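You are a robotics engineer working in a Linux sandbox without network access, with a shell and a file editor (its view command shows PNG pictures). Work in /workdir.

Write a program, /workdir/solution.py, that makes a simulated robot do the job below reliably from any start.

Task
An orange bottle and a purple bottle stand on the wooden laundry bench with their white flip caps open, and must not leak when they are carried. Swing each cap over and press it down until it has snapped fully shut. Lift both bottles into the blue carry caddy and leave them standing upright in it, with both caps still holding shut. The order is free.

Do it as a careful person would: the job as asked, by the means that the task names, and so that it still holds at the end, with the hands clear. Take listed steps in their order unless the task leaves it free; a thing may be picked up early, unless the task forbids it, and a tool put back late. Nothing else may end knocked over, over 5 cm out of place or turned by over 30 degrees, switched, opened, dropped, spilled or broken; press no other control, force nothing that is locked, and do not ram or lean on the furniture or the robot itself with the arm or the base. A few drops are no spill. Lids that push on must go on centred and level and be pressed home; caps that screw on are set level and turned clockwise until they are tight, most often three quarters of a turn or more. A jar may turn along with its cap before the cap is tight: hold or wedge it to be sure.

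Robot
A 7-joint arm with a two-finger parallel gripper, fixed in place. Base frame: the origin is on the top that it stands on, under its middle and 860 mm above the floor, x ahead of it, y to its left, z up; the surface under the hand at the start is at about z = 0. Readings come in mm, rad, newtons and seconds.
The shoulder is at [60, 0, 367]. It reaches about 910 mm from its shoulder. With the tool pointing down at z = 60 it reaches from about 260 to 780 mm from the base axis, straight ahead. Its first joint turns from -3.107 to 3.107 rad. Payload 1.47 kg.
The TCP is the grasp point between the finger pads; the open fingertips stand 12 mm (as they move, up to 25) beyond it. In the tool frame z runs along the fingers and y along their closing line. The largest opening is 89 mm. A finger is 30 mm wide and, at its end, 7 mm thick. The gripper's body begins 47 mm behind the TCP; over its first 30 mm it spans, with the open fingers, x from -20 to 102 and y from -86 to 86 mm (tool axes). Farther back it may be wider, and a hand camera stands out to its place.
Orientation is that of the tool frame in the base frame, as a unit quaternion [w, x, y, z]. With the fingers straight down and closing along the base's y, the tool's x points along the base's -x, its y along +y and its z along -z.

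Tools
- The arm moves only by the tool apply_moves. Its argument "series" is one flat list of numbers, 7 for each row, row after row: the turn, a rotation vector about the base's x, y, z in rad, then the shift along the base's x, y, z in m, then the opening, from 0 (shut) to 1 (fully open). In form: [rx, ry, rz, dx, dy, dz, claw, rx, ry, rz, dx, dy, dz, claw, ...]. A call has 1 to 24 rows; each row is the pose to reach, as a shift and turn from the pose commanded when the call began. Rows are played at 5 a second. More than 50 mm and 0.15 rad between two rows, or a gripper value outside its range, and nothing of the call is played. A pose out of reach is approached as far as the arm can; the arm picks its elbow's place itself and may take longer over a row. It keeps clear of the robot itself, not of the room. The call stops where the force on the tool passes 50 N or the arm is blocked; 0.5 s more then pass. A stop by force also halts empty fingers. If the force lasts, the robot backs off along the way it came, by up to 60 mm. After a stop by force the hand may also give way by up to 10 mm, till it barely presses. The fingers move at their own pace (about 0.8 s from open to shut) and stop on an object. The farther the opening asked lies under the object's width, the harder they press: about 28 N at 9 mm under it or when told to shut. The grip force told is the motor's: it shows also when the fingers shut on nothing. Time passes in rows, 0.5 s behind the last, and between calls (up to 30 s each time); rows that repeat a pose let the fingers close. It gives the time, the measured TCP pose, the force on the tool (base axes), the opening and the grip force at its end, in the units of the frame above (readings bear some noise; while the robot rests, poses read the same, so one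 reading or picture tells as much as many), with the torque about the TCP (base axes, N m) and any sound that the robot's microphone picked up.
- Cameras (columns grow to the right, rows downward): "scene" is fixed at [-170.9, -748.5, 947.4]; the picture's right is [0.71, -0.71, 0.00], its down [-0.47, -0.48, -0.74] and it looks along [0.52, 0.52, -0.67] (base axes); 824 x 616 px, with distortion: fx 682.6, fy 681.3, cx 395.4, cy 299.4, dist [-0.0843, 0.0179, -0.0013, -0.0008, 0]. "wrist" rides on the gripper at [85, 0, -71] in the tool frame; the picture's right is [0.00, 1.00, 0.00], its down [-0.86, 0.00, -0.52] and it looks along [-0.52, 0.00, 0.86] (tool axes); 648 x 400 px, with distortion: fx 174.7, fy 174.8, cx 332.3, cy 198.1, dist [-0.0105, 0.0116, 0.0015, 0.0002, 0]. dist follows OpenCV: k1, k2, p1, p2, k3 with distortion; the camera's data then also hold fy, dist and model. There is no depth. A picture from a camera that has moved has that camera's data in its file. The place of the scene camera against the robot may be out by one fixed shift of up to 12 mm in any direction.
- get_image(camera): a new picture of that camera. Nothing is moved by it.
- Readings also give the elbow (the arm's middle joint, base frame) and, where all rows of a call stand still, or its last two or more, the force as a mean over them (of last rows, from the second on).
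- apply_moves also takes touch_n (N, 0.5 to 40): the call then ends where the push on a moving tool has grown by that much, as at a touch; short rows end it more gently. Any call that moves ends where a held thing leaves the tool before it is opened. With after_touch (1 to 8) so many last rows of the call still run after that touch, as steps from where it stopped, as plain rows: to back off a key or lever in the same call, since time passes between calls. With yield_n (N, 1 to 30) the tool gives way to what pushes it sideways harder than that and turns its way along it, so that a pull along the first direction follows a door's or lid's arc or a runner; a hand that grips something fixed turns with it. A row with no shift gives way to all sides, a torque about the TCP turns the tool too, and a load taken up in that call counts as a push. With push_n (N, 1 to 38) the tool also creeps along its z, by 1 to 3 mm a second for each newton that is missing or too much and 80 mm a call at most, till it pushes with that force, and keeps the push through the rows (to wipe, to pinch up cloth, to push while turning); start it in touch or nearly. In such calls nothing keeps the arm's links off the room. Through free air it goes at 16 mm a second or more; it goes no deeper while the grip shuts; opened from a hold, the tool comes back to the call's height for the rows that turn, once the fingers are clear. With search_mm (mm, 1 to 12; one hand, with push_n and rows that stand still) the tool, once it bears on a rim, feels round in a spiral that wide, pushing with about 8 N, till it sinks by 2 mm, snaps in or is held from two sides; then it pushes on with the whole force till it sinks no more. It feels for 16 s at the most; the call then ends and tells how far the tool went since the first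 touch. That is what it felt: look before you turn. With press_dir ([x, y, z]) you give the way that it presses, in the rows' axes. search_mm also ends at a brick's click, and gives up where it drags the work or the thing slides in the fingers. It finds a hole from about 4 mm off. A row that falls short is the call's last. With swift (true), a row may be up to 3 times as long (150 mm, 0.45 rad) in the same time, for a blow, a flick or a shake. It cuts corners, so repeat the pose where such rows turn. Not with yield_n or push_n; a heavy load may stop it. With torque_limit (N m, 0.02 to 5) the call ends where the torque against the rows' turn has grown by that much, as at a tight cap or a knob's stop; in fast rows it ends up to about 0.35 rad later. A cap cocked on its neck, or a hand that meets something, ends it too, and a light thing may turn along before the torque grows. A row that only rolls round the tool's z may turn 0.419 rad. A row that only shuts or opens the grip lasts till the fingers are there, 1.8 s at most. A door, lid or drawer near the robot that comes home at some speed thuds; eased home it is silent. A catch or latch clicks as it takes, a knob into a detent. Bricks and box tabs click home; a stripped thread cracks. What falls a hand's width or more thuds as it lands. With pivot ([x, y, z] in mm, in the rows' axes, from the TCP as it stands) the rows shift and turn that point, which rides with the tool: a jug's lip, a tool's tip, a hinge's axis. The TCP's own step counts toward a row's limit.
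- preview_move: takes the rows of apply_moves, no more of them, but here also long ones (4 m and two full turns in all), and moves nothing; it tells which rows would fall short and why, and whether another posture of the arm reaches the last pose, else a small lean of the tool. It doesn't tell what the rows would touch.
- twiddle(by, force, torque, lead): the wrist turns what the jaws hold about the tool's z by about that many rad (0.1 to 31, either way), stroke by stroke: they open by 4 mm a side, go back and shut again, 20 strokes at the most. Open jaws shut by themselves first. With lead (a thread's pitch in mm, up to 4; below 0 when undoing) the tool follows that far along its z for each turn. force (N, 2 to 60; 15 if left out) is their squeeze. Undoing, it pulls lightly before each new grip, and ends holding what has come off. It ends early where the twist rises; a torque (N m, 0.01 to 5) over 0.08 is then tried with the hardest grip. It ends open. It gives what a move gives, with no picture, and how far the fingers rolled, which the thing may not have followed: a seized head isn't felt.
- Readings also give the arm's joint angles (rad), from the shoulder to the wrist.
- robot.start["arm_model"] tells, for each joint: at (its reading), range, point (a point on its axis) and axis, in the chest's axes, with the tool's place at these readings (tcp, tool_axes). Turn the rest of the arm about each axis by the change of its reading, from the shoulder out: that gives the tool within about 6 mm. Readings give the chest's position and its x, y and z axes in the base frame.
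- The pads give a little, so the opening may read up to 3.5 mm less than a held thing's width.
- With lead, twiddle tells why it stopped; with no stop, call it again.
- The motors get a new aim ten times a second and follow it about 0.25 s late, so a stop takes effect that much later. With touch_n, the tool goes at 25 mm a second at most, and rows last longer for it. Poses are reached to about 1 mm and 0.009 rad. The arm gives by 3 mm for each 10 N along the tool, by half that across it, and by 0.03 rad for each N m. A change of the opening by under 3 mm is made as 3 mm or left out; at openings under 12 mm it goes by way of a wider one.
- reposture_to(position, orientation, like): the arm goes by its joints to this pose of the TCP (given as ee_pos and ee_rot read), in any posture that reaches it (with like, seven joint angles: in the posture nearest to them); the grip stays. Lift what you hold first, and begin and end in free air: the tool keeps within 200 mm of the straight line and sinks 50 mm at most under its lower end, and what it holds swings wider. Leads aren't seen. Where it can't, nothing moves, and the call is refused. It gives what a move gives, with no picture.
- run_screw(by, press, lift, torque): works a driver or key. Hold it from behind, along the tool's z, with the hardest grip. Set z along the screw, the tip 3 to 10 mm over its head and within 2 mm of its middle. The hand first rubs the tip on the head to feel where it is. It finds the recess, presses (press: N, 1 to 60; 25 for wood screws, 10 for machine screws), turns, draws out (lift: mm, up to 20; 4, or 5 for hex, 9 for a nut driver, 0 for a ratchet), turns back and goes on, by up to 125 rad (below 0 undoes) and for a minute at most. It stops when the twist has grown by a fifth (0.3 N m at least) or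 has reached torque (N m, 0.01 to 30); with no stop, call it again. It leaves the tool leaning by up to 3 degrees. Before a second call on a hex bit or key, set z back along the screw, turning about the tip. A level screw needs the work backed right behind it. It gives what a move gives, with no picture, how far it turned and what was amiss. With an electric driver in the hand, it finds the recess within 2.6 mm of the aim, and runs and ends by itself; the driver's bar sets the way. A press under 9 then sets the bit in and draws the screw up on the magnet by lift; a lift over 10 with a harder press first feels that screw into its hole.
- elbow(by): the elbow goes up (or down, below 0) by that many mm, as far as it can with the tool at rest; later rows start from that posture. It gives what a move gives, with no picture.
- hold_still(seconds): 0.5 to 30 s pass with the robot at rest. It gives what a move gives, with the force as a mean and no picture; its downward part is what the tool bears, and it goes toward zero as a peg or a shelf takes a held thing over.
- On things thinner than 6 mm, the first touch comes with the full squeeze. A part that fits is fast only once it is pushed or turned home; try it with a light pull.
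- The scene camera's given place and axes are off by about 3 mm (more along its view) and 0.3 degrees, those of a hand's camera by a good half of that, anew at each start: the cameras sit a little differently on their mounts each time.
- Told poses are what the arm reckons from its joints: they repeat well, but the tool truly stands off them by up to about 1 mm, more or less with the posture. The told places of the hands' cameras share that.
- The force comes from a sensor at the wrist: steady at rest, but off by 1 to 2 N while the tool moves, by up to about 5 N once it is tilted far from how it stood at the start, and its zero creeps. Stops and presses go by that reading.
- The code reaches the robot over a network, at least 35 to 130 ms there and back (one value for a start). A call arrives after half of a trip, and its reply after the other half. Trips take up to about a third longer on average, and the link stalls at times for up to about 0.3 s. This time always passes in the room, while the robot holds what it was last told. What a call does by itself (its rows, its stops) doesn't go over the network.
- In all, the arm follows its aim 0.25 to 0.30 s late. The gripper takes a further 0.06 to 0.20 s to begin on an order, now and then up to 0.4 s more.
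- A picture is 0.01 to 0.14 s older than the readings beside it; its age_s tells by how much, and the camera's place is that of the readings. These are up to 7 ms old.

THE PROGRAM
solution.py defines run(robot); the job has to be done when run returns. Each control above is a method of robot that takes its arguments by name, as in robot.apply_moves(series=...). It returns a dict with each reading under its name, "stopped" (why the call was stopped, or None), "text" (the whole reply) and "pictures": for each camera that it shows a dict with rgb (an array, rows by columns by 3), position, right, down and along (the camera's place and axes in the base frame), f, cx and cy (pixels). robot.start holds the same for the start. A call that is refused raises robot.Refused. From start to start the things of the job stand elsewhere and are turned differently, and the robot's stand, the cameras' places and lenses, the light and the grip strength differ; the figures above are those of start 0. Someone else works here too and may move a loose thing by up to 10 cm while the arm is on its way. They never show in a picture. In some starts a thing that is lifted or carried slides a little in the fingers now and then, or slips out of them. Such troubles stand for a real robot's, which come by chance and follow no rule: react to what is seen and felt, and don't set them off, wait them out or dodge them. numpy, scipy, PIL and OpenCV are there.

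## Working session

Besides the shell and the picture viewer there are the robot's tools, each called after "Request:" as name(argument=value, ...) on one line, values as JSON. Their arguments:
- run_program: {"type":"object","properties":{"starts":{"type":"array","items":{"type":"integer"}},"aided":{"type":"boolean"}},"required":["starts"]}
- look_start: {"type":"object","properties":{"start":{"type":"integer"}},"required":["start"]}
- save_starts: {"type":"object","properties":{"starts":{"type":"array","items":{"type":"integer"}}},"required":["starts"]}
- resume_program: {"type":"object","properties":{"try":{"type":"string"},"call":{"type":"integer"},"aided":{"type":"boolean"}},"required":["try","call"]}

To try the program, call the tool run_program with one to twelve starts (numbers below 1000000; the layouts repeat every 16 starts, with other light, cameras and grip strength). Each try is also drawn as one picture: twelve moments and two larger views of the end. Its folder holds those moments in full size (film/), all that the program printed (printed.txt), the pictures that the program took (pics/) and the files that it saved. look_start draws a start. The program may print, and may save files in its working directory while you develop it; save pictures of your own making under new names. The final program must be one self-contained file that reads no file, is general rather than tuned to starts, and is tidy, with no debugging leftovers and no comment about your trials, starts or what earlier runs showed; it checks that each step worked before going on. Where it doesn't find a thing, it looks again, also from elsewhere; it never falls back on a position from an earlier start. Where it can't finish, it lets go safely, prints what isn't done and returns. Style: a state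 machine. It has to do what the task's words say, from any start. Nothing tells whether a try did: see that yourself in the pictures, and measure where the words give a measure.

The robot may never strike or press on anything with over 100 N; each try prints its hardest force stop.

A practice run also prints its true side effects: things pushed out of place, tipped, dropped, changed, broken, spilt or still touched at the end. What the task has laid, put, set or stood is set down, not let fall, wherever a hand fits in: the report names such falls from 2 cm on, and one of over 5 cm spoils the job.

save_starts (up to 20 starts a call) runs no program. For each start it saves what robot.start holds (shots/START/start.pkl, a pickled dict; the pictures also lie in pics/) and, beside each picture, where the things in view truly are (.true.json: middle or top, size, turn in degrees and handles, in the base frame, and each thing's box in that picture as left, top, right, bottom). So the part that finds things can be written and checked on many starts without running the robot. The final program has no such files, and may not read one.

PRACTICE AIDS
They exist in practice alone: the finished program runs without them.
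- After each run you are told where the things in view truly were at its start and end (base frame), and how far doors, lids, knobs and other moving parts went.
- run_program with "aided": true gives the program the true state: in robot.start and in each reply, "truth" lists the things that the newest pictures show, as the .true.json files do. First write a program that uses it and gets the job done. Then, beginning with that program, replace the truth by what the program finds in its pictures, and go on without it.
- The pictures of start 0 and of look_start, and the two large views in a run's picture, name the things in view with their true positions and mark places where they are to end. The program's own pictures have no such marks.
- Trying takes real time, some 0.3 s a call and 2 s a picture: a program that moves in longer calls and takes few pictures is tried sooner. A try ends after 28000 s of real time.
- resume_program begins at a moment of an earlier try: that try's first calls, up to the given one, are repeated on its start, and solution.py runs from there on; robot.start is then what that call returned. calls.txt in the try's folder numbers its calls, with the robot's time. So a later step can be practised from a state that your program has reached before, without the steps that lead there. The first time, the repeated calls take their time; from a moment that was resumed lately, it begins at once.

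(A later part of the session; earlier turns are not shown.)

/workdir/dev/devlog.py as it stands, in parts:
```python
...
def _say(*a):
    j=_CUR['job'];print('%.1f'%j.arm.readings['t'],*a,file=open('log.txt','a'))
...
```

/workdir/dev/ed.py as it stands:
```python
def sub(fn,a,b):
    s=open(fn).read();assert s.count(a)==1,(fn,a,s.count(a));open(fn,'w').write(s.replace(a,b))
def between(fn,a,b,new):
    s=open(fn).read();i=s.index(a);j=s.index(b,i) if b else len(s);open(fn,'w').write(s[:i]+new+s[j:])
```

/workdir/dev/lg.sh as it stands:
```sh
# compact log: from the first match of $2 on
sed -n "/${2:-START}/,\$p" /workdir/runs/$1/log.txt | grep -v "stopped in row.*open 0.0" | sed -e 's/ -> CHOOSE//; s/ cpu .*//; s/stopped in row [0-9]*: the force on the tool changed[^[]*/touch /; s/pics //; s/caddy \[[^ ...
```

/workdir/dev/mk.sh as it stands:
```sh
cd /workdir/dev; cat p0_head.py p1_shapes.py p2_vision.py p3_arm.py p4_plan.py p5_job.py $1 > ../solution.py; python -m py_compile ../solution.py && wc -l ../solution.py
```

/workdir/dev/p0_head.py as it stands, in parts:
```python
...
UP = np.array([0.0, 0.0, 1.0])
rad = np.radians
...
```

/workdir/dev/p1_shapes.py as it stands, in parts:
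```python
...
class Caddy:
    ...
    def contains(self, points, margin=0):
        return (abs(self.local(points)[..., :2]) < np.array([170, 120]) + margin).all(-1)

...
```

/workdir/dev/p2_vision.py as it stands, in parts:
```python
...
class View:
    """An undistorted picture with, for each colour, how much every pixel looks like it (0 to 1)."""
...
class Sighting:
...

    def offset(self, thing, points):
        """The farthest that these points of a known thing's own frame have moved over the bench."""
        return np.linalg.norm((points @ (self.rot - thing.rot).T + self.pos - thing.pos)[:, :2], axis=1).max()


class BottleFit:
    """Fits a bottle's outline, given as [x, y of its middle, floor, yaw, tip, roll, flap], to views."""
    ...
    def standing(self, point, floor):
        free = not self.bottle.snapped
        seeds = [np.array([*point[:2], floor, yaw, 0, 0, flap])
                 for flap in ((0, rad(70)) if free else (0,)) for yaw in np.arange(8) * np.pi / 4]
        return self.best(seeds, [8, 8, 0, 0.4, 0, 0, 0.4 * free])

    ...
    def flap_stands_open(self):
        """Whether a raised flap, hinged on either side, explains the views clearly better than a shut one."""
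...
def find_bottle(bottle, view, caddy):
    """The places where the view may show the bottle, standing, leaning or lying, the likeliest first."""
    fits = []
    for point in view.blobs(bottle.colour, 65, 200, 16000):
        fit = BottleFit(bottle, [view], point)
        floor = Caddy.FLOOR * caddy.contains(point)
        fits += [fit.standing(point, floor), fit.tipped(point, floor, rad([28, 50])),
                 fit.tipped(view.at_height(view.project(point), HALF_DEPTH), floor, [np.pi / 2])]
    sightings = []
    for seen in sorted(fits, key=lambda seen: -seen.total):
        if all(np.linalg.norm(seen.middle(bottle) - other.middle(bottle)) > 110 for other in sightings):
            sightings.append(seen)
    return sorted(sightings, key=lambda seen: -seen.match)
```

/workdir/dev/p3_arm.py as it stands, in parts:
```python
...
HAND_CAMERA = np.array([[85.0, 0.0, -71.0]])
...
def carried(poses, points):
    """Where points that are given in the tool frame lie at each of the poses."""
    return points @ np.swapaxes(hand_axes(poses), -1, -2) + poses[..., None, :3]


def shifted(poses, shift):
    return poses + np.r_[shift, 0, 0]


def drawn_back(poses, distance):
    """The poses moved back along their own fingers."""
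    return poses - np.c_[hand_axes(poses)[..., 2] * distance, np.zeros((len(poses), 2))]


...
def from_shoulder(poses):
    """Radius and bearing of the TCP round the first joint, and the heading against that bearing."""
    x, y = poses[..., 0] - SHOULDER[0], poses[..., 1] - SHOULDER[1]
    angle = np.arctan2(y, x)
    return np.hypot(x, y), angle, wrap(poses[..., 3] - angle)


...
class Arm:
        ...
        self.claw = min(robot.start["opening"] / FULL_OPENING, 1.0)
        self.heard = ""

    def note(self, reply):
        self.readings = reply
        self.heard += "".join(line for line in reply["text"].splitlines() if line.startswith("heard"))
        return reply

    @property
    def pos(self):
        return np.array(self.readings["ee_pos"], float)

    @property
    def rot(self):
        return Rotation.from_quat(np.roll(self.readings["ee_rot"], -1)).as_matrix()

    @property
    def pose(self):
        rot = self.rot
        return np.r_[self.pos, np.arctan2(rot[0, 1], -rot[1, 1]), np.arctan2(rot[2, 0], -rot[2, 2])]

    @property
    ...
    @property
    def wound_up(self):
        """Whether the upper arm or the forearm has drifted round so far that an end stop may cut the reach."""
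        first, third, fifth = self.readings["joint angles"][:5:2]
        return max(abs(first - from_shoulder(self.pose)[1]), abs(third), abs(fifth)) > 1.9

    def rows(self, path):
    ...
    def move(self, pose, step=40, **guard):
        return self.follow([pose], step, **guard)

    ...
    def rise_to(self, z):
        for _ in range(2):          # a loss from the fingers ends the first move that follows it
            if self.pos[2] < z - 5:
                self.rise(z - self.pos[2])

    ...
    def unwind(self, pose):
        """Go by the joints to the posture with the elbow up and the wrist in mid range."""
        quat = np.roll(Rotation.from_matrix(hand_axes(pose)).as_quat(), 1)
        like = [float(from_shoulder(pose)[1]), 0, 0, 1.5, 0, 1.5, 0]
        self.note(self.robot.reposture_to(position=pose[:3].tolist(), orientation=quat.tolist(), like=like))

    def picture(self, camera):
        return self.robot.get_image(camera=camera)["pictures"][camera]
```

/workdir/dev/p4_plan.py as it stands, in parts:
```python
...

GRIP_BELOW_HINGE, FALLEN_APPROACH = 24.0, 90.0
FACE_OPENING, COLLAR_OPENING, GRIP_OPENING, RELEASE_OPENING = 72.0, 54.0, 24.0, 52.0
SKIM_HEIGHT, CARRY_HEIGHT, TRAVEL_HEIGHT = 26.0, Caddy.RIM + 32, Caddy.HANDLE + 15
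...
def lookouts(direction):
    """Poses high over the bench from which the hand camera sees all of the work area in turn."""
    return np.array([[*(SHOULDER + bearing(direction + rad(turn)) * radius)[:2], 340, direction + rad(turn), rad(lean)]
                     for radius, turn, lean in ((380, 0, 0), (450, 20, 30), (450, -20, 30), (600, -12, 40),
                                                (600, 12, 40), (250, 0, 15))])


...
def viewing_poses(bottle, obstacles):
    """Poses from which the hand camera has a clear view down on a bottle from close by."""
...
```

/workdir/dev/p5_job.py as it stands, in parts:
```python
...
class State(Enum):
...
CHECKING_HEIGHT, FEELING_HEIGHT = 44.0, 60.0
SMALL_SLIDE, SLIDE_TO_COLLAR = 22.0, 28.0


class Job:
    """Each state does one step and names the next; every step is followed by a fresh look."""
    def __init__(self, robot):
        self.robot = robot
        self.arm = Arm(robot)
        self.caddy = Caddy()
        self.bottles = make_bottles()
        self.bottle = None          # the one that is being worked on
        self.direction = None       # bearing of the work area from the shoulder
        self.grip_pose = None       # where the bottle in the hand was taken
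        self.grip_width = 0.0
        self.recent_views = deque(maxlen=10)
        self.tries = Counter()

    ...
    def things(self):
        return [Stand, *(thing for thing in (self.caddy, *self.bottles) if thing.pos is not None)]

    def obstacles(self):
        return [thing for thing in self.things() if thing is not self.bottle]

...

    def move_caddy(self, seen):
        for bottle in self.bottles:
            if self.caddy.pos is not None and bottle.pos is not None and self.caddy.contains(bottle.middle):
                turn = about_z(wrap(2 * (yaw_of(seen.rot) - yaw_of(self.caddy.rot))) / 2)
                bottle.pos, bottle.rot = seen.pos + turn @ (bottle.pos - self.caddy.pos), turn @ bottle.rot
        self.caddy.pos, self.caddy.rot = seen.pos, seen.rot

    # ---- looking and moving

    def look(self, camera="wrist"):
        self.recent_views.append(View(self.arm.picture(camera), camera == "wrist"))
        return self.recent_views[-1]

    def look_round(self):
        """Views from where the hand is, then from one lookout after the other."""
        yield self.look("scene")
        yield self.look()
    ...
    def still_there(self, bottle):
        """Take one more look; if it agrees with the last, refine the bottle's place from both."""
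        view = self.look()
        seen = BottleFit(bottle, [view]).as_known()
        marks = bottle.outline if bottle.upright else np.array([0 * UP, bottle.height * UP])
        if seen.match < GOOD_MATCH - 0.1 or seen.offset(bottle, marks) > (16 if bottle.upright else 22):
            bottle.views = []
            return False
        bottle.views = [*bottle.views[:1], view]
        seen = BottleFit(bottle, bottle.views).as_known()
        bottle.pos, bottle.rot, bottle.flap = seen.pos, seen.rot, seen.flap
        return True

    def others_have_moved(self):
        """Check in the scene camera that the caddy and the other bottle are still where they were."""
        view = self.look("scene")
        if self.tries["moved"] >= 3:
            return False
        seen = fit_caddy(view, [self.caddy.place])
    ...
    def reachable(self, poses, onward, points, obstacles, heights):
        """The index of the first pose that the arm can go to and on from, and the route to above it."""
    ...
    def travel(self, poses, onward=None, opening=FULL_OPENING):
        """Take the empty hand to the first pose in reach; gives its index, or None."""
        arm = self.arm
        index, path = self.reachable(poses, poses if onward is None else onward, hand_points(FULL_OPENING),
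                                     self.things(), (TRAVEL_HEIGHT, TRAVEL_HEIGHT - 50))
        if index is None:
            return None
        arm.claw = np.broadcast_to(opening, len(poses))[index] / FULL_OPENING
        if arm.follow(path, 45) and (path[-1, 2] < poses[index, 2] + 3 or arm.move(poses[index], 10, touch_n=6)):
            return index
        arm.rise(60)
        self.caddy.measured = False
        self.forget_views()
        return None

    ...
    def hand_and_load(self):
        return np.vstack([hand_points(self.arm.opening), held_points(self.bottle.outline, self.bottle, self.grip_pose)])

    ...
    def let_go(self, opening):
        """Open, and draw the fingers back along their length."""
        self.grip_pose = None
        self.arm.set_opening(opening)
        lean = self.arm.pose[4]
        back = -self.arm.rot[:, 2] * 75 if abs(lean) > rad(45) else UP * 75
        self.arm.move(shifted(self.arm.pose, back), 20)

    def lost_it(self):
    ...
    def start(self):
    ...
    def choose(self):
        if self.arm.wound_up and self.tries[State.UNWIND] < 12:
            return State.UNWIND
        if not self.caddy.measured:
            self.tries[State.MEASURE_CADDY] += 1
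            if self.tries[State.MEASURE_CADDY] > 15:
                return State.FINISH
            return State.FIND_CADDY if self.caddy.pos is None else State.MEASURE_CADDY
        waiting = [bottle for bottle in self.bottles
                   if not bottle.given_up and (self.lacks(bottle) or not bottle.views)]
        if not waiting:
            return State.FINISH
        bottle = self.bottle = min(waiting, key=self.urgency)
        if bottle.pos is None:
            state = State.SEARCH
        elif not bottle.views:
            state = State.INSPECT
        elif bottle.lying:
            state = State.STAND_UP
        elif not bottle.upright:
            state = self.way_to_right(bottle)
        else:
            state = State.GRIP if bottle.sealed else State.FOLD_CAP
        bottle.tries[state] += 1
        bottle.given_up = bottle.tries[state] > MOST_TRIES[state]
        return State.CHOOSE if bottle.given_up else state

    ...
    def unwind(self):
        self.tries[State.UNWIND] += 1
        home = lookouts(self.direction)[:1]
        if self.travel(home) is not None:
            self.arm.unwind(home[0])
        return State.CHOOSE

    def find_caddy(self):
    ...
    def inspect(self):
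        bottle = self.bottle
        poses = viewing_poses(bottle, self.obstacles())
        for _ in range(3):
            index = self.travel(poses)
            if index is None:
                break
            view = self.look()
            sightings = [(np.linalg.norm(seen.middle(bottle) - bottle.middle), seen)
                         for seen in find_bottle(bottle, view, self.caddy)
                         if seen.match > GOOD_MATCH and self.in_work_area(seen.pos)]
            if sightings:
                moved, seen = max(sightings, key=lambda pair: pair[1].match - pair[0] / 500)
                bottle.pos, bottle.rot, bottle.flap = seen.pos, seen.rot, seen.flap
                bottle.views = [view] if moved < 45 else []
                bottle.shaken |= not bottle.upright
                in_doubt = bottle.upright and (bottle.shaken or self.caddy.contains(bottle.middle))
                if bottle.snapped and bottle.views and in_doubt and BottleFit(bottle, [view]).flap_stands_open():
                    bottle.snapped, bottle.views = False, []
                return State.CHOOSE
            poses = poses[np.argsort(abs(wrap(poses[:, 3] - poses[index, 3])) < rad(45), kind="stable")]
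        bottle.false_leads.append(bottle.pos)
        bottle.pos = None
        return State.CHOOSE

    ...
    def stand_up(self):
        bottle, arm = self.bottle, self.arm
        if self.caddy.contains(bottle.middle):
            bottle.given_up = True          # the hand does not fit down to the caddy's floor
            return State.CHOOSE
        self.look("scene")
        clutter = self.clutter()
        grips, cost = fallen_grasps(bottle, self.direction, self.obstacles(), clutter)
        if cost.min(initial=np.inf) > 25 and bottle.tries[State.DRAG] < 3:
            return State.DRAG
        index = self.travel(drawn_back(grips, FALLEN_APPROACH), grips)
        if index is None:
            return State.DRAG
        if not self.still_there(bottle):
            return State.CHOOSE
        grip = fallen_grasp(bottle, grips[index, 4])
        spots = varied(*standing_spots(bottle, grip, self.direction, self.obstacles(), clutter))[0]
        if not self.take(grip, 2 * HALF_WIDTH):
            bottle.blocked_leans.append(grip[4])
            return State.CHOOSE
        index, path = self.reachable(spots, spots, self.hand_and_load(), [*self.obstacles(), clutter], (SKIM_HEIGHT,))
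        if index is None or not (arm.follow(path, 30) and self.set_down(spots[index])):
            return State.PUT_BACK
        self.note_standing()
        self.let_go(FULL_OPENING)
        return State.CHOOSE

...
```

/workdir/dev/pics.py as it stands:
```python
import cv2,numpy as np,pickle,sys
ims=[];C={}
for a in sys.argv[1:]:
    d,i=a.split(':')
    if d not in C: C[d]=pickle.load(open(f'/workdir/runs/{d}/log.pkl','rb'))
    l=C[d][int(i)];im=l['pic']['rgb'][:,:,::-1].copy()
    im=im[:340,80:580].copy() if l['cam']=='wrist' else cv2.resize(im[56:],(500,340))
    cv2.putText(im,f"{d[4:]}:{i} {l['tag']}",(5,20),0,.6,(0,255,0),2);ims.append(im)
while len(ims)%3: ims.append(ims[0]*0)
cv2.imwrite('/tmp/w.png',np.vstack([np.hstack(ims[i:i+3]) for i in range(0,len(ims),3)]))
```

View /tmp/w.png

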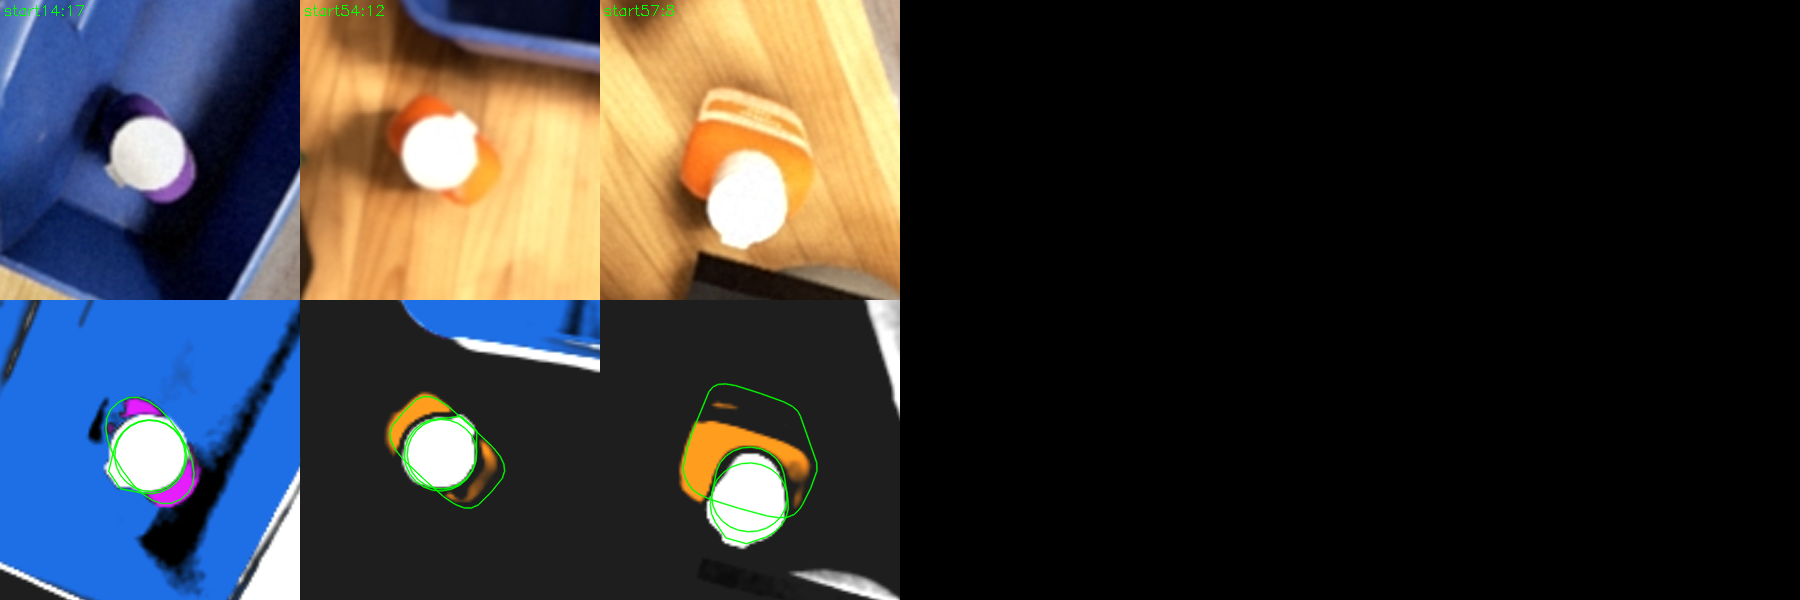

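```bash
cd /workdir/dev; python - <<'E'
from ed import *
sub('p2_vision.py','''    def offset(self, thing, points):''','''    @property
    def weight(self):
        """How well this explains a view, against other fits; most bottles are found standing."""
        return self.total * (max(self.match, 0) + 0.5) * (1.2 if self.rot[2, 2] > 0.99 else 1)

    def offset(self, thing, points):''')
sub('p2_vision.py','key=lambda seen: -seen.total)','key=lambda seen: -seen.weight)')
sub('p5_job.py','''        poses = viewing_poses(bottle, self.obstacles())
        for _ in range(3):
''','''        poses = viewing_poses(bottle, self.obstacles())
        for view in list(self.recent_views)[-1:]:
            as_before = np.linalg.norm(carried(poses, HAND_CAMERA)[:, 0] - view.origin, axis=1) < 45
            poses = poses[np.argsort(as_before, kind="stable")]
        for _ in range(3):
''')
sub('p5_job.py','''                bottle.pos, bottle.rot, bottle.flap = seen.pos, seen.rot, seen.flap
                bottle.views = [view] if moved < 45 else []
                bottle.shaken |= not bottle.upright
                in_doubt = bottle.upright and (bottle.shaken or self.caddy.contains(bottle.middle))
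                if bottle.snapped and bottle.views and in_doubt and BottleFit(bottle, [view]).flap_stands_open():
                    bottle.snapped, bottle.views = False, []
                return State.CHOOSE
''','''                self.take_in(seen, view, moved < 45)
                return State.CHOOSE
''')
sub('p5_job.py','''    # ---- looking and moving
''','''    def take_in(self, seen, view, in_place):
        """Believe a close view of the bottle; a new place or a new tilt has to be seen a second time."""
        bottle = self.bottle
        same_tilt = seen.rot[:, 2] @ bottle.rot[:, 2] > np.cos(rad(14))
        bottle.pos, bottle.rot, bottle.flap = seen.pos, seen.rot, seen.flap
        if in_place and (bottle.upright or same_tilt):
            bottle.shaken |= not bottle.upright
            in_doubt = bottle.upright and (bottle.shaken or self.caddy.contains(bottle.middle))
            if bottle.snapped and in_doubt and BottleFit(bottle, [view]).flap_stands_open():
                bottle.snapped = False
            else:
                bottle.views = [view]

    # ---- looking and moving
''')
E
sh lg.sh 025_start62 GRIP | grep -v "^[0-9.]* \. " | head -60; ls ../runs/025_start62; cat ../runs/025_start62/report.txt 2>/dev/null | head
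```

```text
67.0 GRIP [9, 10] lean 30 orange [570.6 70.3 66. ] yaw 35 flap 0 up S err [-2.4 1.3] -1 -> CARRY
68.9 stopped in row 6: the held thing left the tool; the commanded pose is ['heard: thud'] z 230.7 F [0.2, 0.0, -0.4] open 24.0
77.9 === LAID False [288.2 8.8 98.1] [-110.6 -25. ]
86.8 MEASURE_CADDY [11] lean 30 cerr [-1.6 4.1] 0.0 orange [281.6 -6.8 66. ] yaw 0 flap 0 up S err [-291.4 -197.8] 8
92.3 INSPECT [12, 13] lean -0 orange [572. 192.1 20. ] yaw 171 flap 0 TIP90 S err [-1. 1.1] -1
96.2 INSPECT [14] lean 0 orange [568.9 193.4 20. ] yaw 170 flap 0 TIP90 S err [-4.1 2.4] -2
108.9 touch z 65.2 F [-0.5, -0.2, 1.7] open 89.2
110.1 STAND_UP [15, 16] lean -18 orange [570.4 192.9 22.5] yaw 172 flap 0 TIP88 S err [-2.6 1.9] -0
113.0 INSPECT [17] lean -0 orange [570.7 193.1 20. ] yaw 172 flap 0 TIP90 S err [-2.3 2.1] 0
125.7 touch z 79.4 F [0.4, -0.4, -0.2] open 88.8
126.6 STAND_UP [18, 19] lean -39 orange [570.7 192.1 22.3] yaw 172 flap 0 TIP90 S err [-2.3 1.1] 0
130.7 INSPECT [20] lean -0 orange [570.8 192.3 20. ] yaw 171 flap 0 TIP90 S err [-2.2 1.3] -1
145.8 touch z 67.0 F [0.0, -0.1, 0.6] open 88.8
147.0 STAND_UP [21, 22] lean 28 orange [572.8 192.3 26.2] yaw 171 flap 0 TIP88 S err [-0.2 1.3] -1
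151.5 INSPECT [23] lean -0 orange [569.9 193.3 20. ] yaw 172 flap 0 TIP90 S err [-3.1 2.3] 0
164.3 touch z 80.1 F [0.1, -0.2, 0.3] open 88.8
165.2 STAND_UP [24, 25] lean -38 orange [570.9 192.3 22.3] yaw 172 flap 0 TIP90 S err [-2.1 1.3] 0
169.4 INSPECT [26] lean -0 orange [569.8 191.6 20. ] yaw 171 flap 0 TIP90 S err [-3.2 0.6] -1
169.4 STAND_UP [27] lean -0 orange [569.8 191.6 20. ] yaw 171 flap 0 TIP90 S err [-3.2 0.6] -1 -> DRAG
192.7 DRAG [28] lean -0 orange [483.1 117.6 21.3] yaw 173 flap 0 TIP91 S err [-89.9 -73.4] 1
194.0 INSPECT [29] lean 0 orange [485.7 118. 29.7] yaw 169 flap 0 TIP81 S err [0.7 3. ] -3
203.8 STAND_UP [30, 31] lean -38 orange [485.7 118. 29.7] yaw 169 flap 0 TIP81 S err [0.7 3. ] -3
208.1 INSPECT [32] lean 0 orange [485. 117.5 25.2] yaw 171 flap 0 TIP85 S err [-0. 2.5] -1
230.2 stopped in row 16: the held thing left the tool; the commanded pose is z 120.7 F [0.0, 0.1, 4.9] open 32.5
230.2 STAND_UP [33, 34] lean 48 orange [482.5 117.5 18.7] yaw 171 flap 0 TIP86 S err [-2.5 2.5] -1 -> PUT_BACK
231.7 stopped in row 5: the held thing left the tool; the commanded pose is z 126.1 F [0.2, -0.4, -0.6] open 23.5
235.1 PUT_BACK lean 22 orange [501.4 108.1 66. ] yaw 0 flap 0 up S err [16.4 -6.9] 8
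240.4 UNWIND lean 0 orange [501.4 108.1 66. ] yaw 0 flap 0 up S err [16.4 -6.9] 8
243.5 MEASURE_CADDY [35] lean 30 cerr [-0.8 4. ] 0.0 orange [501.4 108.1 66. ] yaw 0 flap 0 up S err [27.4 38.1] 86
246.6 INSPECT [36] lean 0 orange [470.2 70.8 66. ] yaw -90 flap 0 up S err [-3.8 0.8] -4
248.1 INSPECT [37] lean 0 orange [470.9 71.1 66. ] yaw -89 flap 0 up S err [-3.1 1.1] -3
258.3 FOLD_CAP [38] lean 0 orange [470.9 70. 66. ] yaw -86 flap 0 up S err [-3.1 -0. ] -0 -> PRESS_CAP
267.0 INSPECT [39] lean -0 orange [471.5 71. 66. ] yaw -87 flap 0 up S err [-2.5 1. ] -1
279.6 GRIP [40, 41] lean -20 orange [471.5 68.8 66. ] yaw -88 flap 0 up S err [-2.5 -1.2] -2 -> CARRY
289.8 === LAID False [424.8 50.7 98.1] [155.9 35.1]
298.1 MEASURE_CADDY [42] lean 30 cerr [-1.4 4. ] 0.3 orange [445.2 41.5 66. ] yaw 0 flap 0 up S err [ 30.2 -20.5] -62
300.7 INSPECT [43] lean 0 orange [416.7 66.6 34. ] yaw -30 flap 0 TIP90 S err [1.7 4.6] 88
302.0 INSPECT [44] lean -0 orange [415.3 66.3 34. ] yaw -30 flap 0 TIP90 S err [0.3 4.3] 88
324.4 touch z 84.9 F [0.1, -0.4, -3.0] open 39.5
327.6 STAND_UP [45, 46] lean 62 orange [426.7 93.1 66. ] yaw 62 flap 0 up S err [11.7 31.1] -0
340.7 UNWIND lean -0 orange [426.7 93.1 66. ] yaw 62 flap 0 up S err [11.7 31.1] -0
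343.2 INSPECT [47] lean 0 orange [424.3 93.9 66. ] yaw 63 flap 0 up S err [-2.7 0.9] 4
352.3 FOLD_CAP [48] lean 0 orange [424.3 93.1 66. ] yaw 61 flap 0 up S err [-2.7 0.1] 2 -> PRESS_CAP
359.4 INSPECT [49] lean -0 orange [424.3 94.2 66. ] yaw 61 flap 0 up S err [-2.7 1.2] 2
362.1 INSPECT [50] lean 0 purple [468.3 -80.1 61. ] yaw 157 flap 0 up S err [-2.7 -0.1] 11
374.2 GRIP [51, 52] lean -20 purple [467.9 -78.6 61. ] yaw 152 flap 0 up S err [-3.1 1.4] 6 -> CARRY
384.9 === LAID True [604.9 -11. 92.4] [69.1 34.7]
391.5 MEASURE_CADDY [53] lean 30 cerr [-0.9 4.6] 0.8 purple [596.6 -32.1 61. ] yaw 0 flap 0 up S err [ 40.6 -64.1] 23
394.1 INSPECT [54] lean 0 purple [554.5 34. 20. ] yaw -24 flap 0 TIP90 S err [-1.5 2. ] -1
395.6 INSPECT [55] lean -0 purple [555. 34.3 20. ] yaw -25 flap 0 TIP90 S err [-1. 2.3] -2
418.8 touch z 77.7 F [-0.4, -0.7, -1.3] open 67.5
421.8 STAND_UP [56, 57] lean -53 purple [505.8 17.9 61. ] yaw -128 flap 0 up S err [-50.2 -14.1] 75
424.8 INSPECT [58] lean -0 purple [501.6 20.3 61. ] yaw 48 flap 0 up S err [-2.4 1.3] 0
434.4 FOLD_CAP [59] lean -0 purple [501.6 18.8 61. ] yaw 51 flap 0 up S err [-2.4 -0.2] 3 -> PRESS_CAP
441.3 INSPECT [60] lean -0 purple [502.2 20.9 61. ] yaw 42 flap 0 up S err [-2.8 1.9] -5
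453.4 GRIP [61, 62] lean -20 purple [500.7 18.6 61. ] yaw 44 flap 0 up S err [-4.3 -0.4] -3 -> CARRY
461.7 stopped in row 4: the held thing left the tool; the commanded pose is ['heard: thud'] z 163.4 F [0.5, -0.9, -0.6] open 23.5
461.7 CARRY [63] lean -21 cerr [-0.9 4.6] 0.8 purple [500.7 18.6 61. ] yaw 44 flap 0 up S -> PUT_BACK
465.1 PUT_BACK lean -21 purple [762.5 65.4 61. ] yaw 0 flap 0 up S err [ 2.5 -3.6] 56
470.5 MEASURE_CADDY [64] lean 30 cerr [-1.1 3.1] 0.0 purple [763.1 65.3 61. ] yaw -1 flap 0 up S err [ 2.1 -5.7] 53
calls.txt
film
film.png
log.pkl
log.txt
pics
printed.txt
solution.py
```

```bash
cd /workdir/dev; export OPENBLAS_NUM_THREADS=1; python pics.py 025_start62:11 025_start62:13 025_start62:16 025_start62:19 025_start62:26 025_start62:29; python - <<'E'
import pickle,numpy as np
L=pickle.load(open('../runs/025_start62/log.pkl','rb'))
last={}
for i,l in enumerate(L):
    for k,t in l['truth'].items():
        if 'batter' in k or 'cell' in k:
            s=(tuple(np.round(t['centre'])),round(t.get('tilt',0)))
            if last.get(k)!=s: print(i,l['tag'],k,s)
            last[k]=s
E
```

```text
0 measure_caddy rechargeable battery ((np.float64(550.0), np.float64(230.0), np.float64(25.0)), 0)
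3 inspect rechargeable battery ((np.float64(630.0), np.float64(230.0), np.float64(25.0)), 0)
6 inspect battery charger contact lid ((np.float64(570.0), np.float64(405.0), np.float64(70.0)), 0)
6 inspect battery charger ((np.float64(570.0), np.float64(402.0), np.float64(36.0)), 0)
11 measure_caddy rechargeable battery ((np.float64(916.0), np.float64(251.0), np.float64(7.0)), 90)
12 inspect rechargeable battery ((np.float64(516.0), np.float64(284.0), np.float64(7.0)), 90)
16 stand_up battery charger cord ((np.float64(562.0), np.float64(553.0), np.float64(34.0)), 0)
25 stand_up battery charger cord ((np.float64(562.0), np.float64(554.0), np.float64(34.0)), 0)
31 stand_up rechargeable battery ((np.float64(630.0), np.float64(230.0), np.float64(25.0)), 0)
32 inspect rechargeable battery ((np.float64(516.0), np.float64(284.0), np.float64(7.0)), 90)
34 stand_up rechargeable battery ((np.float64(630.0), np.float64(230.0), np.float64(25.0)), 0)
35 measure_caddy rechargeable battery ((np.float64(916.0), np.float64(251.0), np.float64(7.0)), 90)
36 inspect rechargeable battery ((np.float64(516.0), np.float64(284.0), np.float64(7.0)), 90)
42 measure_caddy rechargeable battery ((np.float64(916.0), np.float64(251.0), np.float64(7.0)), 90)
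43 inspect rechargeable battery ((np.float64(516.0), np.float64(284.0), np.float64(7.0)), 90)
44 inspect rechargeable battery ((np.float64(630.0), np.float64(230.0), np.float64(25.0)), 0)
46 stand_up rechargeable battery ((np.float64(516.0), np.float64(284.0), np.float64(7.0)), 90)
47 inspect rechargeable battery ((np.float64(630.0), np.float64(230.0), np.float64(25.0)), 0)
50 inspect rechargeable battery ((np.float64(516.0), np.float64(284.0), np.float64(7.0)), 90)
53 measure_caddy rechargeable battery ((np.float64(916.0), np.float64(251.0), np.float64(7.0)), 90)
54 inspect rechargeable battery ((np.float64(516.0), np.float64(284.0), np.float64(7.0)), 90)
59 fold_cap rechargeable battery ((np.float64(630.0), np.float64(230.0), np.float64(25.0)), 0)
60 inspect rechargeable battery ((np.float64(516.0), np.float64(284.0), np.float64(7.0)), 90)
64 measure_caddy rechargeable battery ((np.float64(916.0), np.float64(251.0), np.float64(7.0)), 90)
65 inspect rechargeable battery ((np.float64(516.0), np.float64(284.0), np.float64(7.0)), 90)
68 inspect rechargeable battery ((np.float64(630.0), np.float64(230.0), np.float64(25.0)), 0)
71 carry rechargeable battery ((np.float64(916.0), np.float64(251.0), np.float64(7.0)), 90)
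73 inspect rechargeable battery ((np.float64(516.0), np.float64(284.0), np.float64(7.0)), 90)
```

View /tmp/w.png

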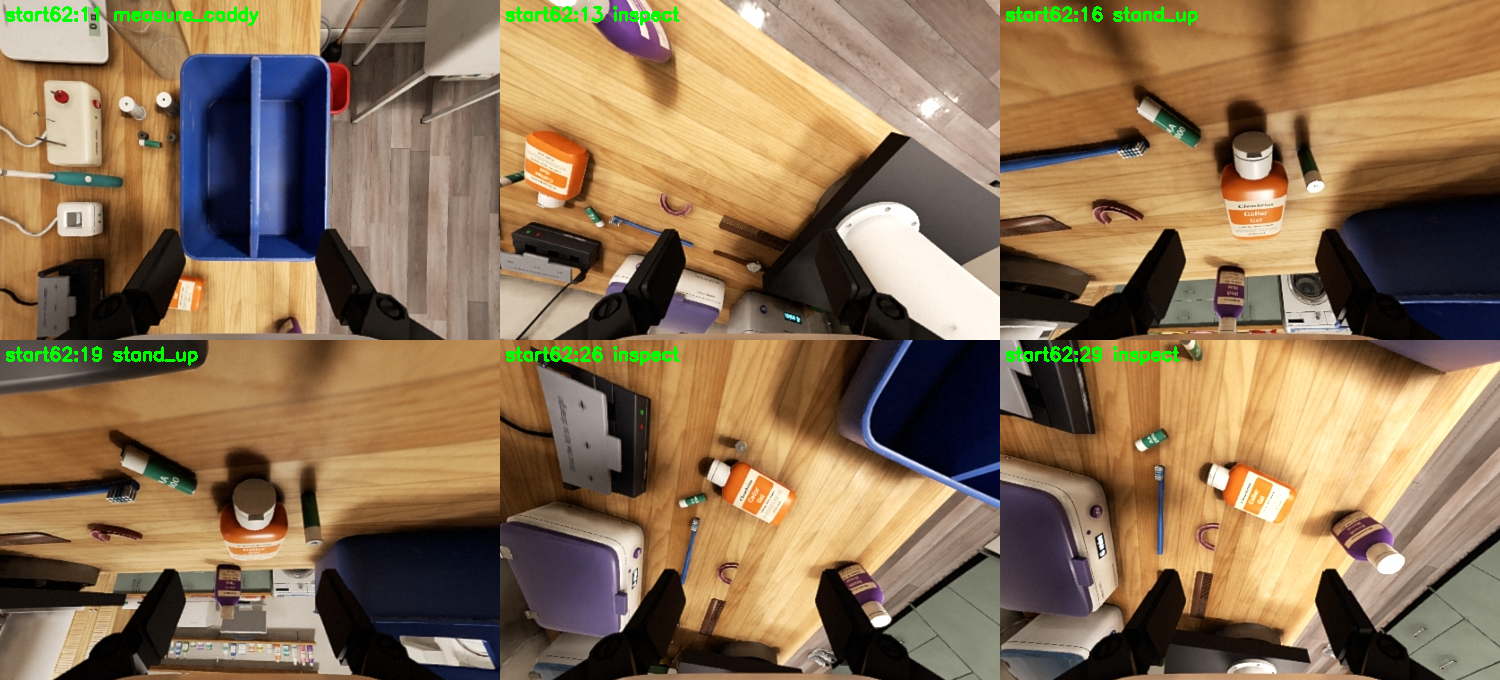

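```bash
cd /workdir/dev; for s in 64 71; do echo == $s; grep -v "^[0-9.]* *\. " ../runs/025_start$s/log.txt | grep -B7 -A3 -m1 "reach index None" | sed -e 's/  */ /g; s/cpu [0-9.]*//; s/pics \[[^]]*\]//' | cut -c1-230; done; python - <<'E'
import pickle
s=pickle.load(open('/workdir/shots/0/start.pkl','rb'))
print(s['arm_model'])
E
```

```text
== 64
44.0 ['heard: click'] z 170.3 F [-0.1, 0.0, -0.1] open 0.0
44.0 FOLD_CAP  lean 0 orange [ 173. -186.3 66. ] yaw 167 flap 70 up err [-2. 0.7] 4 -> PRESS_CAP  J [-1.3 -0.7 0.5 3.1 0.5 0.8 -1.1] E [ 49. 162. 616.]
46.0 stopped in row 8: the force on the tool changed by as much as was aske [] z 164.9 F [0.0, -0.1, 0.0] open 0.0
48.6 PRESS_CAP  lean -0 orange [ 173. -186.3 66. ] yaw 167 flap 0 up snapped err [-2. 0.7] 4 -> CHOOSE  J [-1.4 -0.9 0.4 3. 0.4 1. -1. ] E [ 40. 191. 594.]
50.7 INSPECT  lean -0 orange [ 174.1 -185.6 66. ] yaw 166 flap 0 up snapped err [-0.9 2.4] 3 -> CHOOSE  J [-1.6 -1. 0.6 3. 0.6 1.2 -0.5] E [ 95. 225. 559.]
52.9 INSPECT  lean -0 purple [ 322.3 -328.6 61. ] yaw 81 flap 0 up snapped err [-1.7 1.4] 2 -> CHOOSE  J [-2.1 -0.1 1.2 2.4 0.1 0.8 -0.1] E [108. -13. 660.]
66.4 GRIP  lean 40 purple [ 323.8 -329.7 61. ] yaw 80 flap 0 up snapped err [-0.2 0.3] 1 -> CARRY  J [-2.6 -0.8 2.3 2.6 0.7 -0.1 0.8] E [290. 81. 538.]
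66.4 reach index None of 1
76.8 === LAID True [ 333.6 -329.9 92.1] [-34.4 -15. ]
81.9 MEASURE_CADDY  lean 30 caddy [ 500.5 -506.9] 145.3 err [1.5 1.1] 0.3 purple [ 342.1 -335.8 61. ] yaw 0 flap 0 up snapped err [-16.9 -53.8] -64 -> CHOOSE  J [-2.1 0.2 1.2 2.2 -0.3 0.4 0.2] E [ 73. -81. 653.]
83.7 INSPECT  lean 0 purple [ 358.2 -280.2 20. ] yaw 66 flap 0 TIP90 snapped err [-0.8 1.8] 2 -> CHOOSE  J [-2.2 0.1 1.4 2.3 -0.1 0.8 0.1] E [ 85. -52. 659.]
== 71
341.3 STAND_UP  lean -17 purple [530.9 27.1 26.5] yaw 133 flap 0 TIP93 snapped err [-0.1 -0.9] 1 -> PUT_BACK  J [ 0.8 0.7 -0.7 1.9 0.4 1. -0.7] E [247. 131. 559.]
345.1 PUT_BACK  lean -17 purple [544.3 34.2 61. ] yaw 0 flap 0 up snapped err [13.3 6.2] 48 -> CHOOSE  J [ 0.9 0.5 -0.9 1.8 0.2 1.3 -0.6] E [195. 96. 614.]
347.4 MEASURE_CADDY  lean 30 caddy [888.7 -37.8] -177.2 err [-2.3 2.2] -0.2 purple [544.3 34.2 61. ] yaw 0 flap 0 up snapped err [8.3 0.2] 46 -> CHOOSE  J [ 0.5 0.7 -0.8 1.4 0.8 0.7 -0.4] E [270. 81. 562.]
349.4 INSPECT  lean 0 purple [533.8 33. 20. ] yaw 135 flap 0 TIP90 snapped err [-2.2 -1. ] 1 -> CHOOSE  J [ 1.1 0.3 -1. 2.1 0.3 0.9 -0.2] E [153. 74. 640.]
371.6 stopped in row 6: the force on the tool changed by as much as was aske [] z 75.5 F [0.1, 0.2, -2.5] open 67.5
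374.6 STAND_UP  lean 55 purple [553.6 58. 61. ] yaw 87 flap 0 up snapped err [17.6 24. ] -47 -> CHOOSE  J [ 1.8 1.1 -1.1 2.6 3. 0.6 -1.7] E [ 45. 278. 471.]
377.8 UNWIND  lean 38 purple [553.6 58. 61. ] yaw 87 flap 0 up snapped err [17.6 24. ] -47 -> CHOOSE  J [ 3. 0.2 -2.8 2.3 2.8 -0.4 -2.6] E [ 57. 16. 664.]
377.8 reach index None of 1
377.8 UNWIND  lean 38 purple [553.6 58. 61. ] yaw 87 flap 0 up snapped err [17.6 24. ] -47 -> CHOOSE  J [ 3. 0.2 -2.8 2.3 2.8 -0.4 -2.6] E [ 57. 16. 664.]
377.8 reach index None of 1
377.8 UNWIND  lean 38 purple [553.6 58. 61. ] yaw 87 flap 0 up snapped err [17.6 24. ] -47 -> CHOOSE  J [ 3. 0.2 -2.8 2.3 2.8 -0.4 -2.6] E [ 57. 16. 664.]
{'at': [-1.34687, -0.86813, 0.51522, 2.02668, 0.40666, 1.8881, 2.27783], 'range': [[-3.05433, 3.05433], [-2.02458, 2.05949], [-3.05433, 3.05433], [-0.05236, 3.15905], [-3.05433, 3.05433], [-1.65806, 3.10669], [-3.05433, 3.05433]], 'point': [[60.0, 0.0, 0.0], [60.0, 0.0, 0.0], [10.3, 218.0, 189.4], [42.1, 195.0, 224.3], [262.7, -15.4, 398.6], [262.7, -15.4, 398.6], [312.1, -73.1, 301.6]], 'axis': [[0.0, 0.0, 1.0], [0.975, 0.2221, 0.0], [-0.1695, 0.744, 0.6463], [0.7777, 0.5038, -0.376], [0.6181, -0.7217, 0.3116], [0.7595, 0.6505, -0.0002], [-0.0004, 0.0002, -1.0]], 'slides': [False, False, False, False, False, False, False], 'tcp': [312.0, -73.1, 151.8], 'tool_axes': [[-1.0, -0.0012, 0.0004], [-0.0012, 1.0, 0.0002], [-0.0004, 0.0002, -1.0]]}
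```

```bash
cd /workdir/dev; grep -v "^[0-9.]* *\. " ../runs/025_start64/log.txt | grep -B5 -A2 -m1 "reach index None of 1$" >/dev/null;  grep -v "^[0-9.]* *\. " ../runs/025_start64/log.txt | grep -n -E "STAND_UP|UNWIND|LAID" | head -8 | sed -e 's/  */ /g; s/cpu [0-9.]*//; s/pics \[[^]]*\]//' | cut -c1-230; echo; cat ../runs/0{17,18,19,2?}*/log.txt | grep -E "STAND_UP" | grep -v TIP | sed -e 's/  */ /g; s/cpu [0-9.]*//; s/pics \[[^]]*\]//; s/yaw.*J/J/' | cut -c1-150 | tail -50
```

```text
19:76.8 === LAID True [ 333.6 -329.9 92.1] [-34.4 -15. ]
23:85.2 STAND_UP  lean 0 purple [ 358.4 -278.6 20. ] yaw 64 flap 0 TIP90 snapped err [-0.6 3.4] 0 -> DRAG  J [-2. -0.2 1.2 2.4 0.3 0.9 -0.2] E [128. 27. 655.]
28:133.2 STAND_UP  lean 76 purple [ 368.2 -220.3 61. ] yaw 122 flap 0 up snapped err [22.2 -2.3] 57 -> CHOOSE  J [-3.1 -2. 2. 2.4 3. 2.9 -2.3] E [318. -28. 221.]
30:133.2 UNWIND  lean 76 purple [ 368.2 -220.3 61. ] yaw 122 flap 0 up snapped err [22.2 -2.3] 57 -> CHOOSE  J [-3.1 -2. 2. 2.4 3. 2.9 -2.3] E [318. -28. 221.]
32:133.2 UNWIND  lean 76 purple [ 368.2 -220.3 61. ] yaw 122 flap 0 up snapped err [22.2 -2.3] 57 -> CHOOSE  J [-3.1 -2. 2. 2.4 3. 2.9 -2.3] E [318. -28. 221.]
34:133.2 UNWIND  lean 76 purple [ 368.2 -220.3 61. ] yaw 122 flap 0 up snapped err [22.2 -2.3] 57 -> CHOOSE  J [-3.1 -2. 2. 2.4 3. 2.9 -2.3] E [318. -28. 221.]
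36:133.2 UNWIND  lean 76 purple [ 368.2 -220.3 61. ] yaw 122 flap 0 up snapped err [22.2 -2.3] 57 -> CHOOSE  J [-3.1 -2. 2. 2.4 3. 2.9 -2.3] E [318. -28. 221.]
38:133.2 UNWIND  lean 76 purple [ 368.2 -220.3 61. ] yaw 122 flap 0 up snapped err [22.2 -2.3] 57 -> CHOOSE  J [-3.1 -2. 2. 2.4 3. 2.9 -2.3] E [318. -28. 221.]

209.2 STAND_UP  lean 45 purple [ 430.7 -274.2 58.6] J [-0.7 0.2 0. 2.5 2. 0.5 -2.5] E [136. -68. 647.]
163.3 STAND_UP  lean -51 purple [466.8 43.8 60.7] J [ 2.7 -1.1 -2.5 1.2 -0.2 1.8 0.5] E [ 325. -102. 456.]
171.9 STAND_UP  lean -62 purple [ 253.2 -157.9 61.4] J [-1.2 0.8 0.2 1.8 0.1 1.6 0.2] E [ 164. -216. 543.]
144.2 STAND_UP  lean -62 orange [387.3 89.5 65.2] J [-0.1 0.8 -0.1 1.7 0.5 1.7 0.2] E [309. -20. 529.]
128.5 STAND_UP  lean 62 orange [548.7 -24.5 66. ] J [-1.3 1. 0.7 2.8 -0.6 -1. -0.9] E [ 167. -251. 486.]
120.5 STAND_UP  lean -65 purple [463.7 -47.2 61. ] J [ 0.4 1.2 -0.3 1. -0.2 1.9 -0.5] E [334. 106. 417.]
203.9 STAND_UP  lean -52 purple [504.2 -4.4 61. ] J [ 0.2 1.4 -0.4 0.6 0.1 2.1 -0.3] E [353. 53. 379.]
289.5 STAND_UP  lean -52 purple [548.3 -0.5 61. ] J [-0.1 1.1 -0.5 1.1 0.9 1.8 0.4] E [339. -47. 458.]
327.6 STAND_UP  lean 62 orange [426.7 93.1 66. ] J [-1.2 0.9 0.4 2.4 -2. -0.7 -0. ] E [ 181. -235. 504.]
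421.8 STAND_UP  lean -53 purple [505.8 17.9 61. ] J [ 0. 1.2 -0.5 1. 0.8 2. 0.2] E [351. -17. 429.]
133.2 STAND_UP  lean 76 purple [ 368.2 -220.3 61. ] J [-3.1 -2. 2. 2.4 3. 2.9 -2.3] E [318. -28. 221.]
129.3 STAND_UP  lean 46 purple [310.8 50. 61. ] J [ 0.4 0. 0.6 2.8 -1. 1. 2.8] E [ 93. 46. 659.]
216.9 STAND_UP  lean 52 orange [432.8 -20.1 66. ] J [-0.7 0.6 -0.2 2.6 -1.6 -1. -0.1] E [ 217. -152. 569.]
299.0 STAND_UP  lean -71 orange [428.8 20. 66. ] J [ 0.6 1. -0. 1.5 -0.5 1.8 -0.4] E [292. 146. 482.]
151.1 STAND_UP  lean 55 purple [472.9 -58.1 61. ] J [ 1. 0.7 -0.3 2.7 1.3 -0.8 0.4] E [193. 188. 555.]
374.6 STAND_UP  lean 55 purple [553.6 58. 61. ] J [ 1.8 1.1 -1.1 2.6 3. 0.6 -1.7] E [ 45. 278. 471.]
115.5 STAND_UP  lean 52 purple [474. -31.7 61. ] J [-1.2 0.7 0.4 2.9 -0.8 -0.9 -0.6] E [ 157. -203. 562.]
199.8 STAND_UP  lean -53 purple [467.9 -29.8 61. ] J [-0. 1.1 -0.4 1.2 0.6 1.9 0.1] E [337. -33. 470.]
296.9 STAND_UP  lean 62 purple [510.6 50.3 61. ] J [-0.4 0.5 -0. 2.4 1.5 1.1 -2.8] E [222. -78. 604.]
439.6 STAND_UP  lean -61 orange [468. 43.8 66. ] J [ 0.5 1. -0. 1.4 -0.5 1.8 -0.4] E [298. 132. 488.]
```

```bash
cd /workdir/dev; python - <<'E'
from ed import *
sub('p3_arm.py','''    def wound_up(self):
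        """Whether the upper arm or the forearm has drifted round so far that an end stop may cut the reach."""
        first, third, fifth = self.readings["joint angles"][:5:2]
        return max(abs(first - from_shoulder(self.pose)[1]), abs(third), abs(fifth)) > 1.9
''','''    def drift(self):
        """How far the upper arm or the forearm has wound round toward an end stop that may cut the reach."""
        first, third, fifth = self.readings["joint angles"][:5:2]
        return max(abs(first - from_shoulder(self.pose)[1]), abs(third), abs(fifth))
''')
sub('p5_job.py','''SMALL_SLIDE, SLIDE_TO_COLLAR = 22.0, 28.0
''','''SMALL_SLIDE, SLIDE_TO_COLLAR = 22.0, 28.0
SLIGHT_DRIFT, LARGE_DRIFT = 0.9, 1.9
''')
sub('p5_job.py','''        self.grip_width = 0.0
''','''        self.grip_width = 0.0
        self.fell_short = False     # a pose was out of reach since the arm was last unwound
''')
sub('p5_job.py','''                                     self.things(), (TRAVEL_HEIGHT, TRAVEL_HEIGHT - 50))
        if index is None:
            return None
''','''                                     self.things(), (TRAVEL_HEIGHT, TRAVEL_HEIGHT - 50))
        if index is None:
            self.fell_short = True
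            return None
''')
sub('p5_job.py','''        if self.arm.wound_up and self.tries[State.UNWIND] < 12:
''','''        if self.arm.drift > (SLIGHT_DRIFT if self.fell_short else LARGE_DRIFT) and self.tries[State.UNWIND] < 24:
''')
sub('p5_job.py','''        self.tries[State.UNWIND] += 1
        home = lookouts(self.direction)[:1]
        if self.travel(home) is not None:
            self.arm.unwind(home[0])
        return State.CHOOSE
''','''        """Take the hand high over the bench and bring the joints back to mid range."""
        home = lookouts(self.direction)[self.tries[State.UNWIND] % 3]
        self.tries[State.UNWIND] += 1
        if self.travel(home[None]) is None:
            self.arm.rise_to(home[2])
        self.arm.unwind(home)
        self.fell_short = False
        return State.CHOOSE
''')
sub('p5_job.py','''            return State.DRAG
        index = self.travel(drawn_back(grips, FALLEN_APPROACH), grips)
''','''            return State.DRAG
        if arm.drift > SLIGHT_DRIFT:
            self.unwind()
        index = self.travel(drawn_back(grips, FALLEN_APPROACH), grips)
''')
sub('p5_job.py','''        index, path = self.reachable(spots, spots, self.hand_and_load(), [*self.obstacles(), clutter], (SKIM_HEIGHT,))
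''','''        clear = drawn_back(spots, RETREAT)
        ways_out = np.stack([clear, shifted(clear, UP * TRAVEL_HEIGHT)], axis=1)
        index, path = self.reachable(spots, ways_out, self.hand_and_load(), [*self.obstacles(), clutter],
                                     (SKIM_HEIGHT,))
''')
sub('p5_job.py','''        lean = self.arm.pose[4]
        back = -self.arm.rot[:, 2] * 75 if abs(lean) > rad(45) else UP * 75
        self.arm.move(shifted(self.arm.pose, back), 20)
''','''        back = -self.arm.rot[:, 2] if abs(self.arm.pose[4]) > rad(45) else UP
        self.arm.move(shifted(self.arm.pose, back * RETREAT), 20)
''')
sub('p4_plan.py','GRIP_BELOW_HINGE, FALLEN_APPROACH = 24.0, 90.0','GRIP_BELOW_HINGE, FALLEN_APPROACH, RETREAT = 24.0, 90.0, 75.0')
E
cat > devunwind.py <<'E'


def _start(self):
    seen=find_caddy([View(self.arm.picture('scene'),False)]);self.move_caddy(seen)
    self.direction=from_shoulder(np.r_[seen.pos,0,0])[1]
    _say('J',self.arm.readings['joint angles'],self.arm.pose)
    self.unwind();_say('J',self.arm.readings['joint angles'],self.arm.pose)
    return State.DONE
Job.start=_start
E
sh mk.sh "devlog.py devunwind.py"; grep -n -E " 13[0-9]\.[0-9]| 12[89]\.[0-9]" ../runs/025_start64/calls.txt | head -12 | cut -c1-150;  grep -n -E " 37[4-8]\.[0-9]" ../runs/025_start71/calls.txt | head -8 | cut -c1-150
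```

```text
1559 ../solution.py
91:91 128.4 s apply_moves
92:92 130.4 s apply_moves
93:93 132.0 s apply_moves
94:94 133.2 s apply_moves
95:95 133.3 s preview_move
96:96 133.4 s preview_move
97:97 133.5 s preview_move
98:98 133.6 s preview_move
99:99 133.7 s preview_move
100:100 133.8 s preview_move
101:101 133.9 s preview_move
102:102 134.1 s preview_move
238:238 374.6 s apply_moves
239:239 374.7 s preview_move
240:240 376.5 s apply_moves
241:241 377.8 s apply_moves
242:242 377.9 s preview_move
243:243 378.0 s preview_move
244:244 378.1 s preview_move
245:245 378.1 s preview_move
```

Request:
resume_program(try="025_start64", call=94, aided=true)

```text
start 64: the program ran to its end; ended at 140 s after 6 calls; force stops 0; side effects: none; picture: runs/026_start64/film.png
truly, at the start (base frame, mm): collar gel flip cap middle [170.0, -202.0, 149.0], turned to 70.0 degrees (shut 0.0, open 150.0); brush rinse flip cap middle [309.0, -326.0, 139.0], turned to 70.0 degrees (shut 0.0, open 150.0); collar gel bottle middle [175.0, -187.0, 66.0], turned 163.0 degrees; carry caddy middle [498.0, -508.0, 105.0], turned -35.0 degrees; brush rinse bottle middle [324.0, -329.0, 61.0], turned 78.0 degrees; guard tabs jar middle [658.0, 177.0, 418.0], turned -35.0 degrees; silver dip jar middle [467.0, 368.0, 418.0], turned -33.0 degrees
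truly, at the end (base frame, mm): collar gel flip cap middle [175.0, -188.0, 136.0], turned to -0.0 degrees (shut 0.0, open 150.0); brush rinse flip cap middle [378.0, -215.0, 126.0], turned to -0.0 degrees (shut 0.0, open 150.0); collar gel bottle middle [175.0, -188.0, 66.0], turned 163.0 degrees; carry caddy middle [499.0, -508.0, 105.0], turned -35.0 degrees; brush rinse bottle middle [378.0, -215.0, 61.0], turned 117.0 degrees; rechargeable battery middle [499.0, -194.0, 25.0], turned -45.0 degrees; rechargeable battery middle [481.0, -155.0, 25.0], turned -45.0 degrees; rechargeable battery middle [537.0, -212.0, 25.0], turned -45.0 degrees; mouth guard middle [318.0, -64.0, 5.0], turned -45.0 degrees; toothbrush middle [398.0, -16.0, 9.0], turned -135.0 degrees; electric toothbrush head middle [743.0, -282.0, 205.0], turned to -0.0 degrees (shut 0.0, open 360.0)
truly, parts that move: collar gel flip cap turns from 0 (shut) to 150 (open) degrees: 70 at the start, 0 to 70 on the way, -0 at the end; brush rinse flip cap turns from 0 (shut) to 150 (open) degrees: 70 at the start, -0 to 70 on the way, -0 at the end; electric toothbrush head turns from 0 (shut) to 360 (open) degrees: -0 at the start, -0 to -0 on the way, -0 at the end; electric toothbrush button slides from 0 (shut) to 3 (open) mm: -0 at the start, -0 to -0 on the way, -0 at the end; battery charger contact lid turns from 0 (shut) to 160 (open) degrees: -0 at the start, -0 to -0 on the way, -0 at the end; ultraviolet steriliser start button slides from 0 (shut) to 3 (open) mm: -0 at the start, -0 to -0 on the way, -0 at the end; laundry bench middle top drawer slides from 0 (shut) to 390 (open) mm: 0 at the start, 0 to 0 on the way, 0 at the end; laundry bench left top drawer slides from 0 (shut) to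 390 (open) mm: 0 at the start, 0 to 0 on the way, 0 at the end
```

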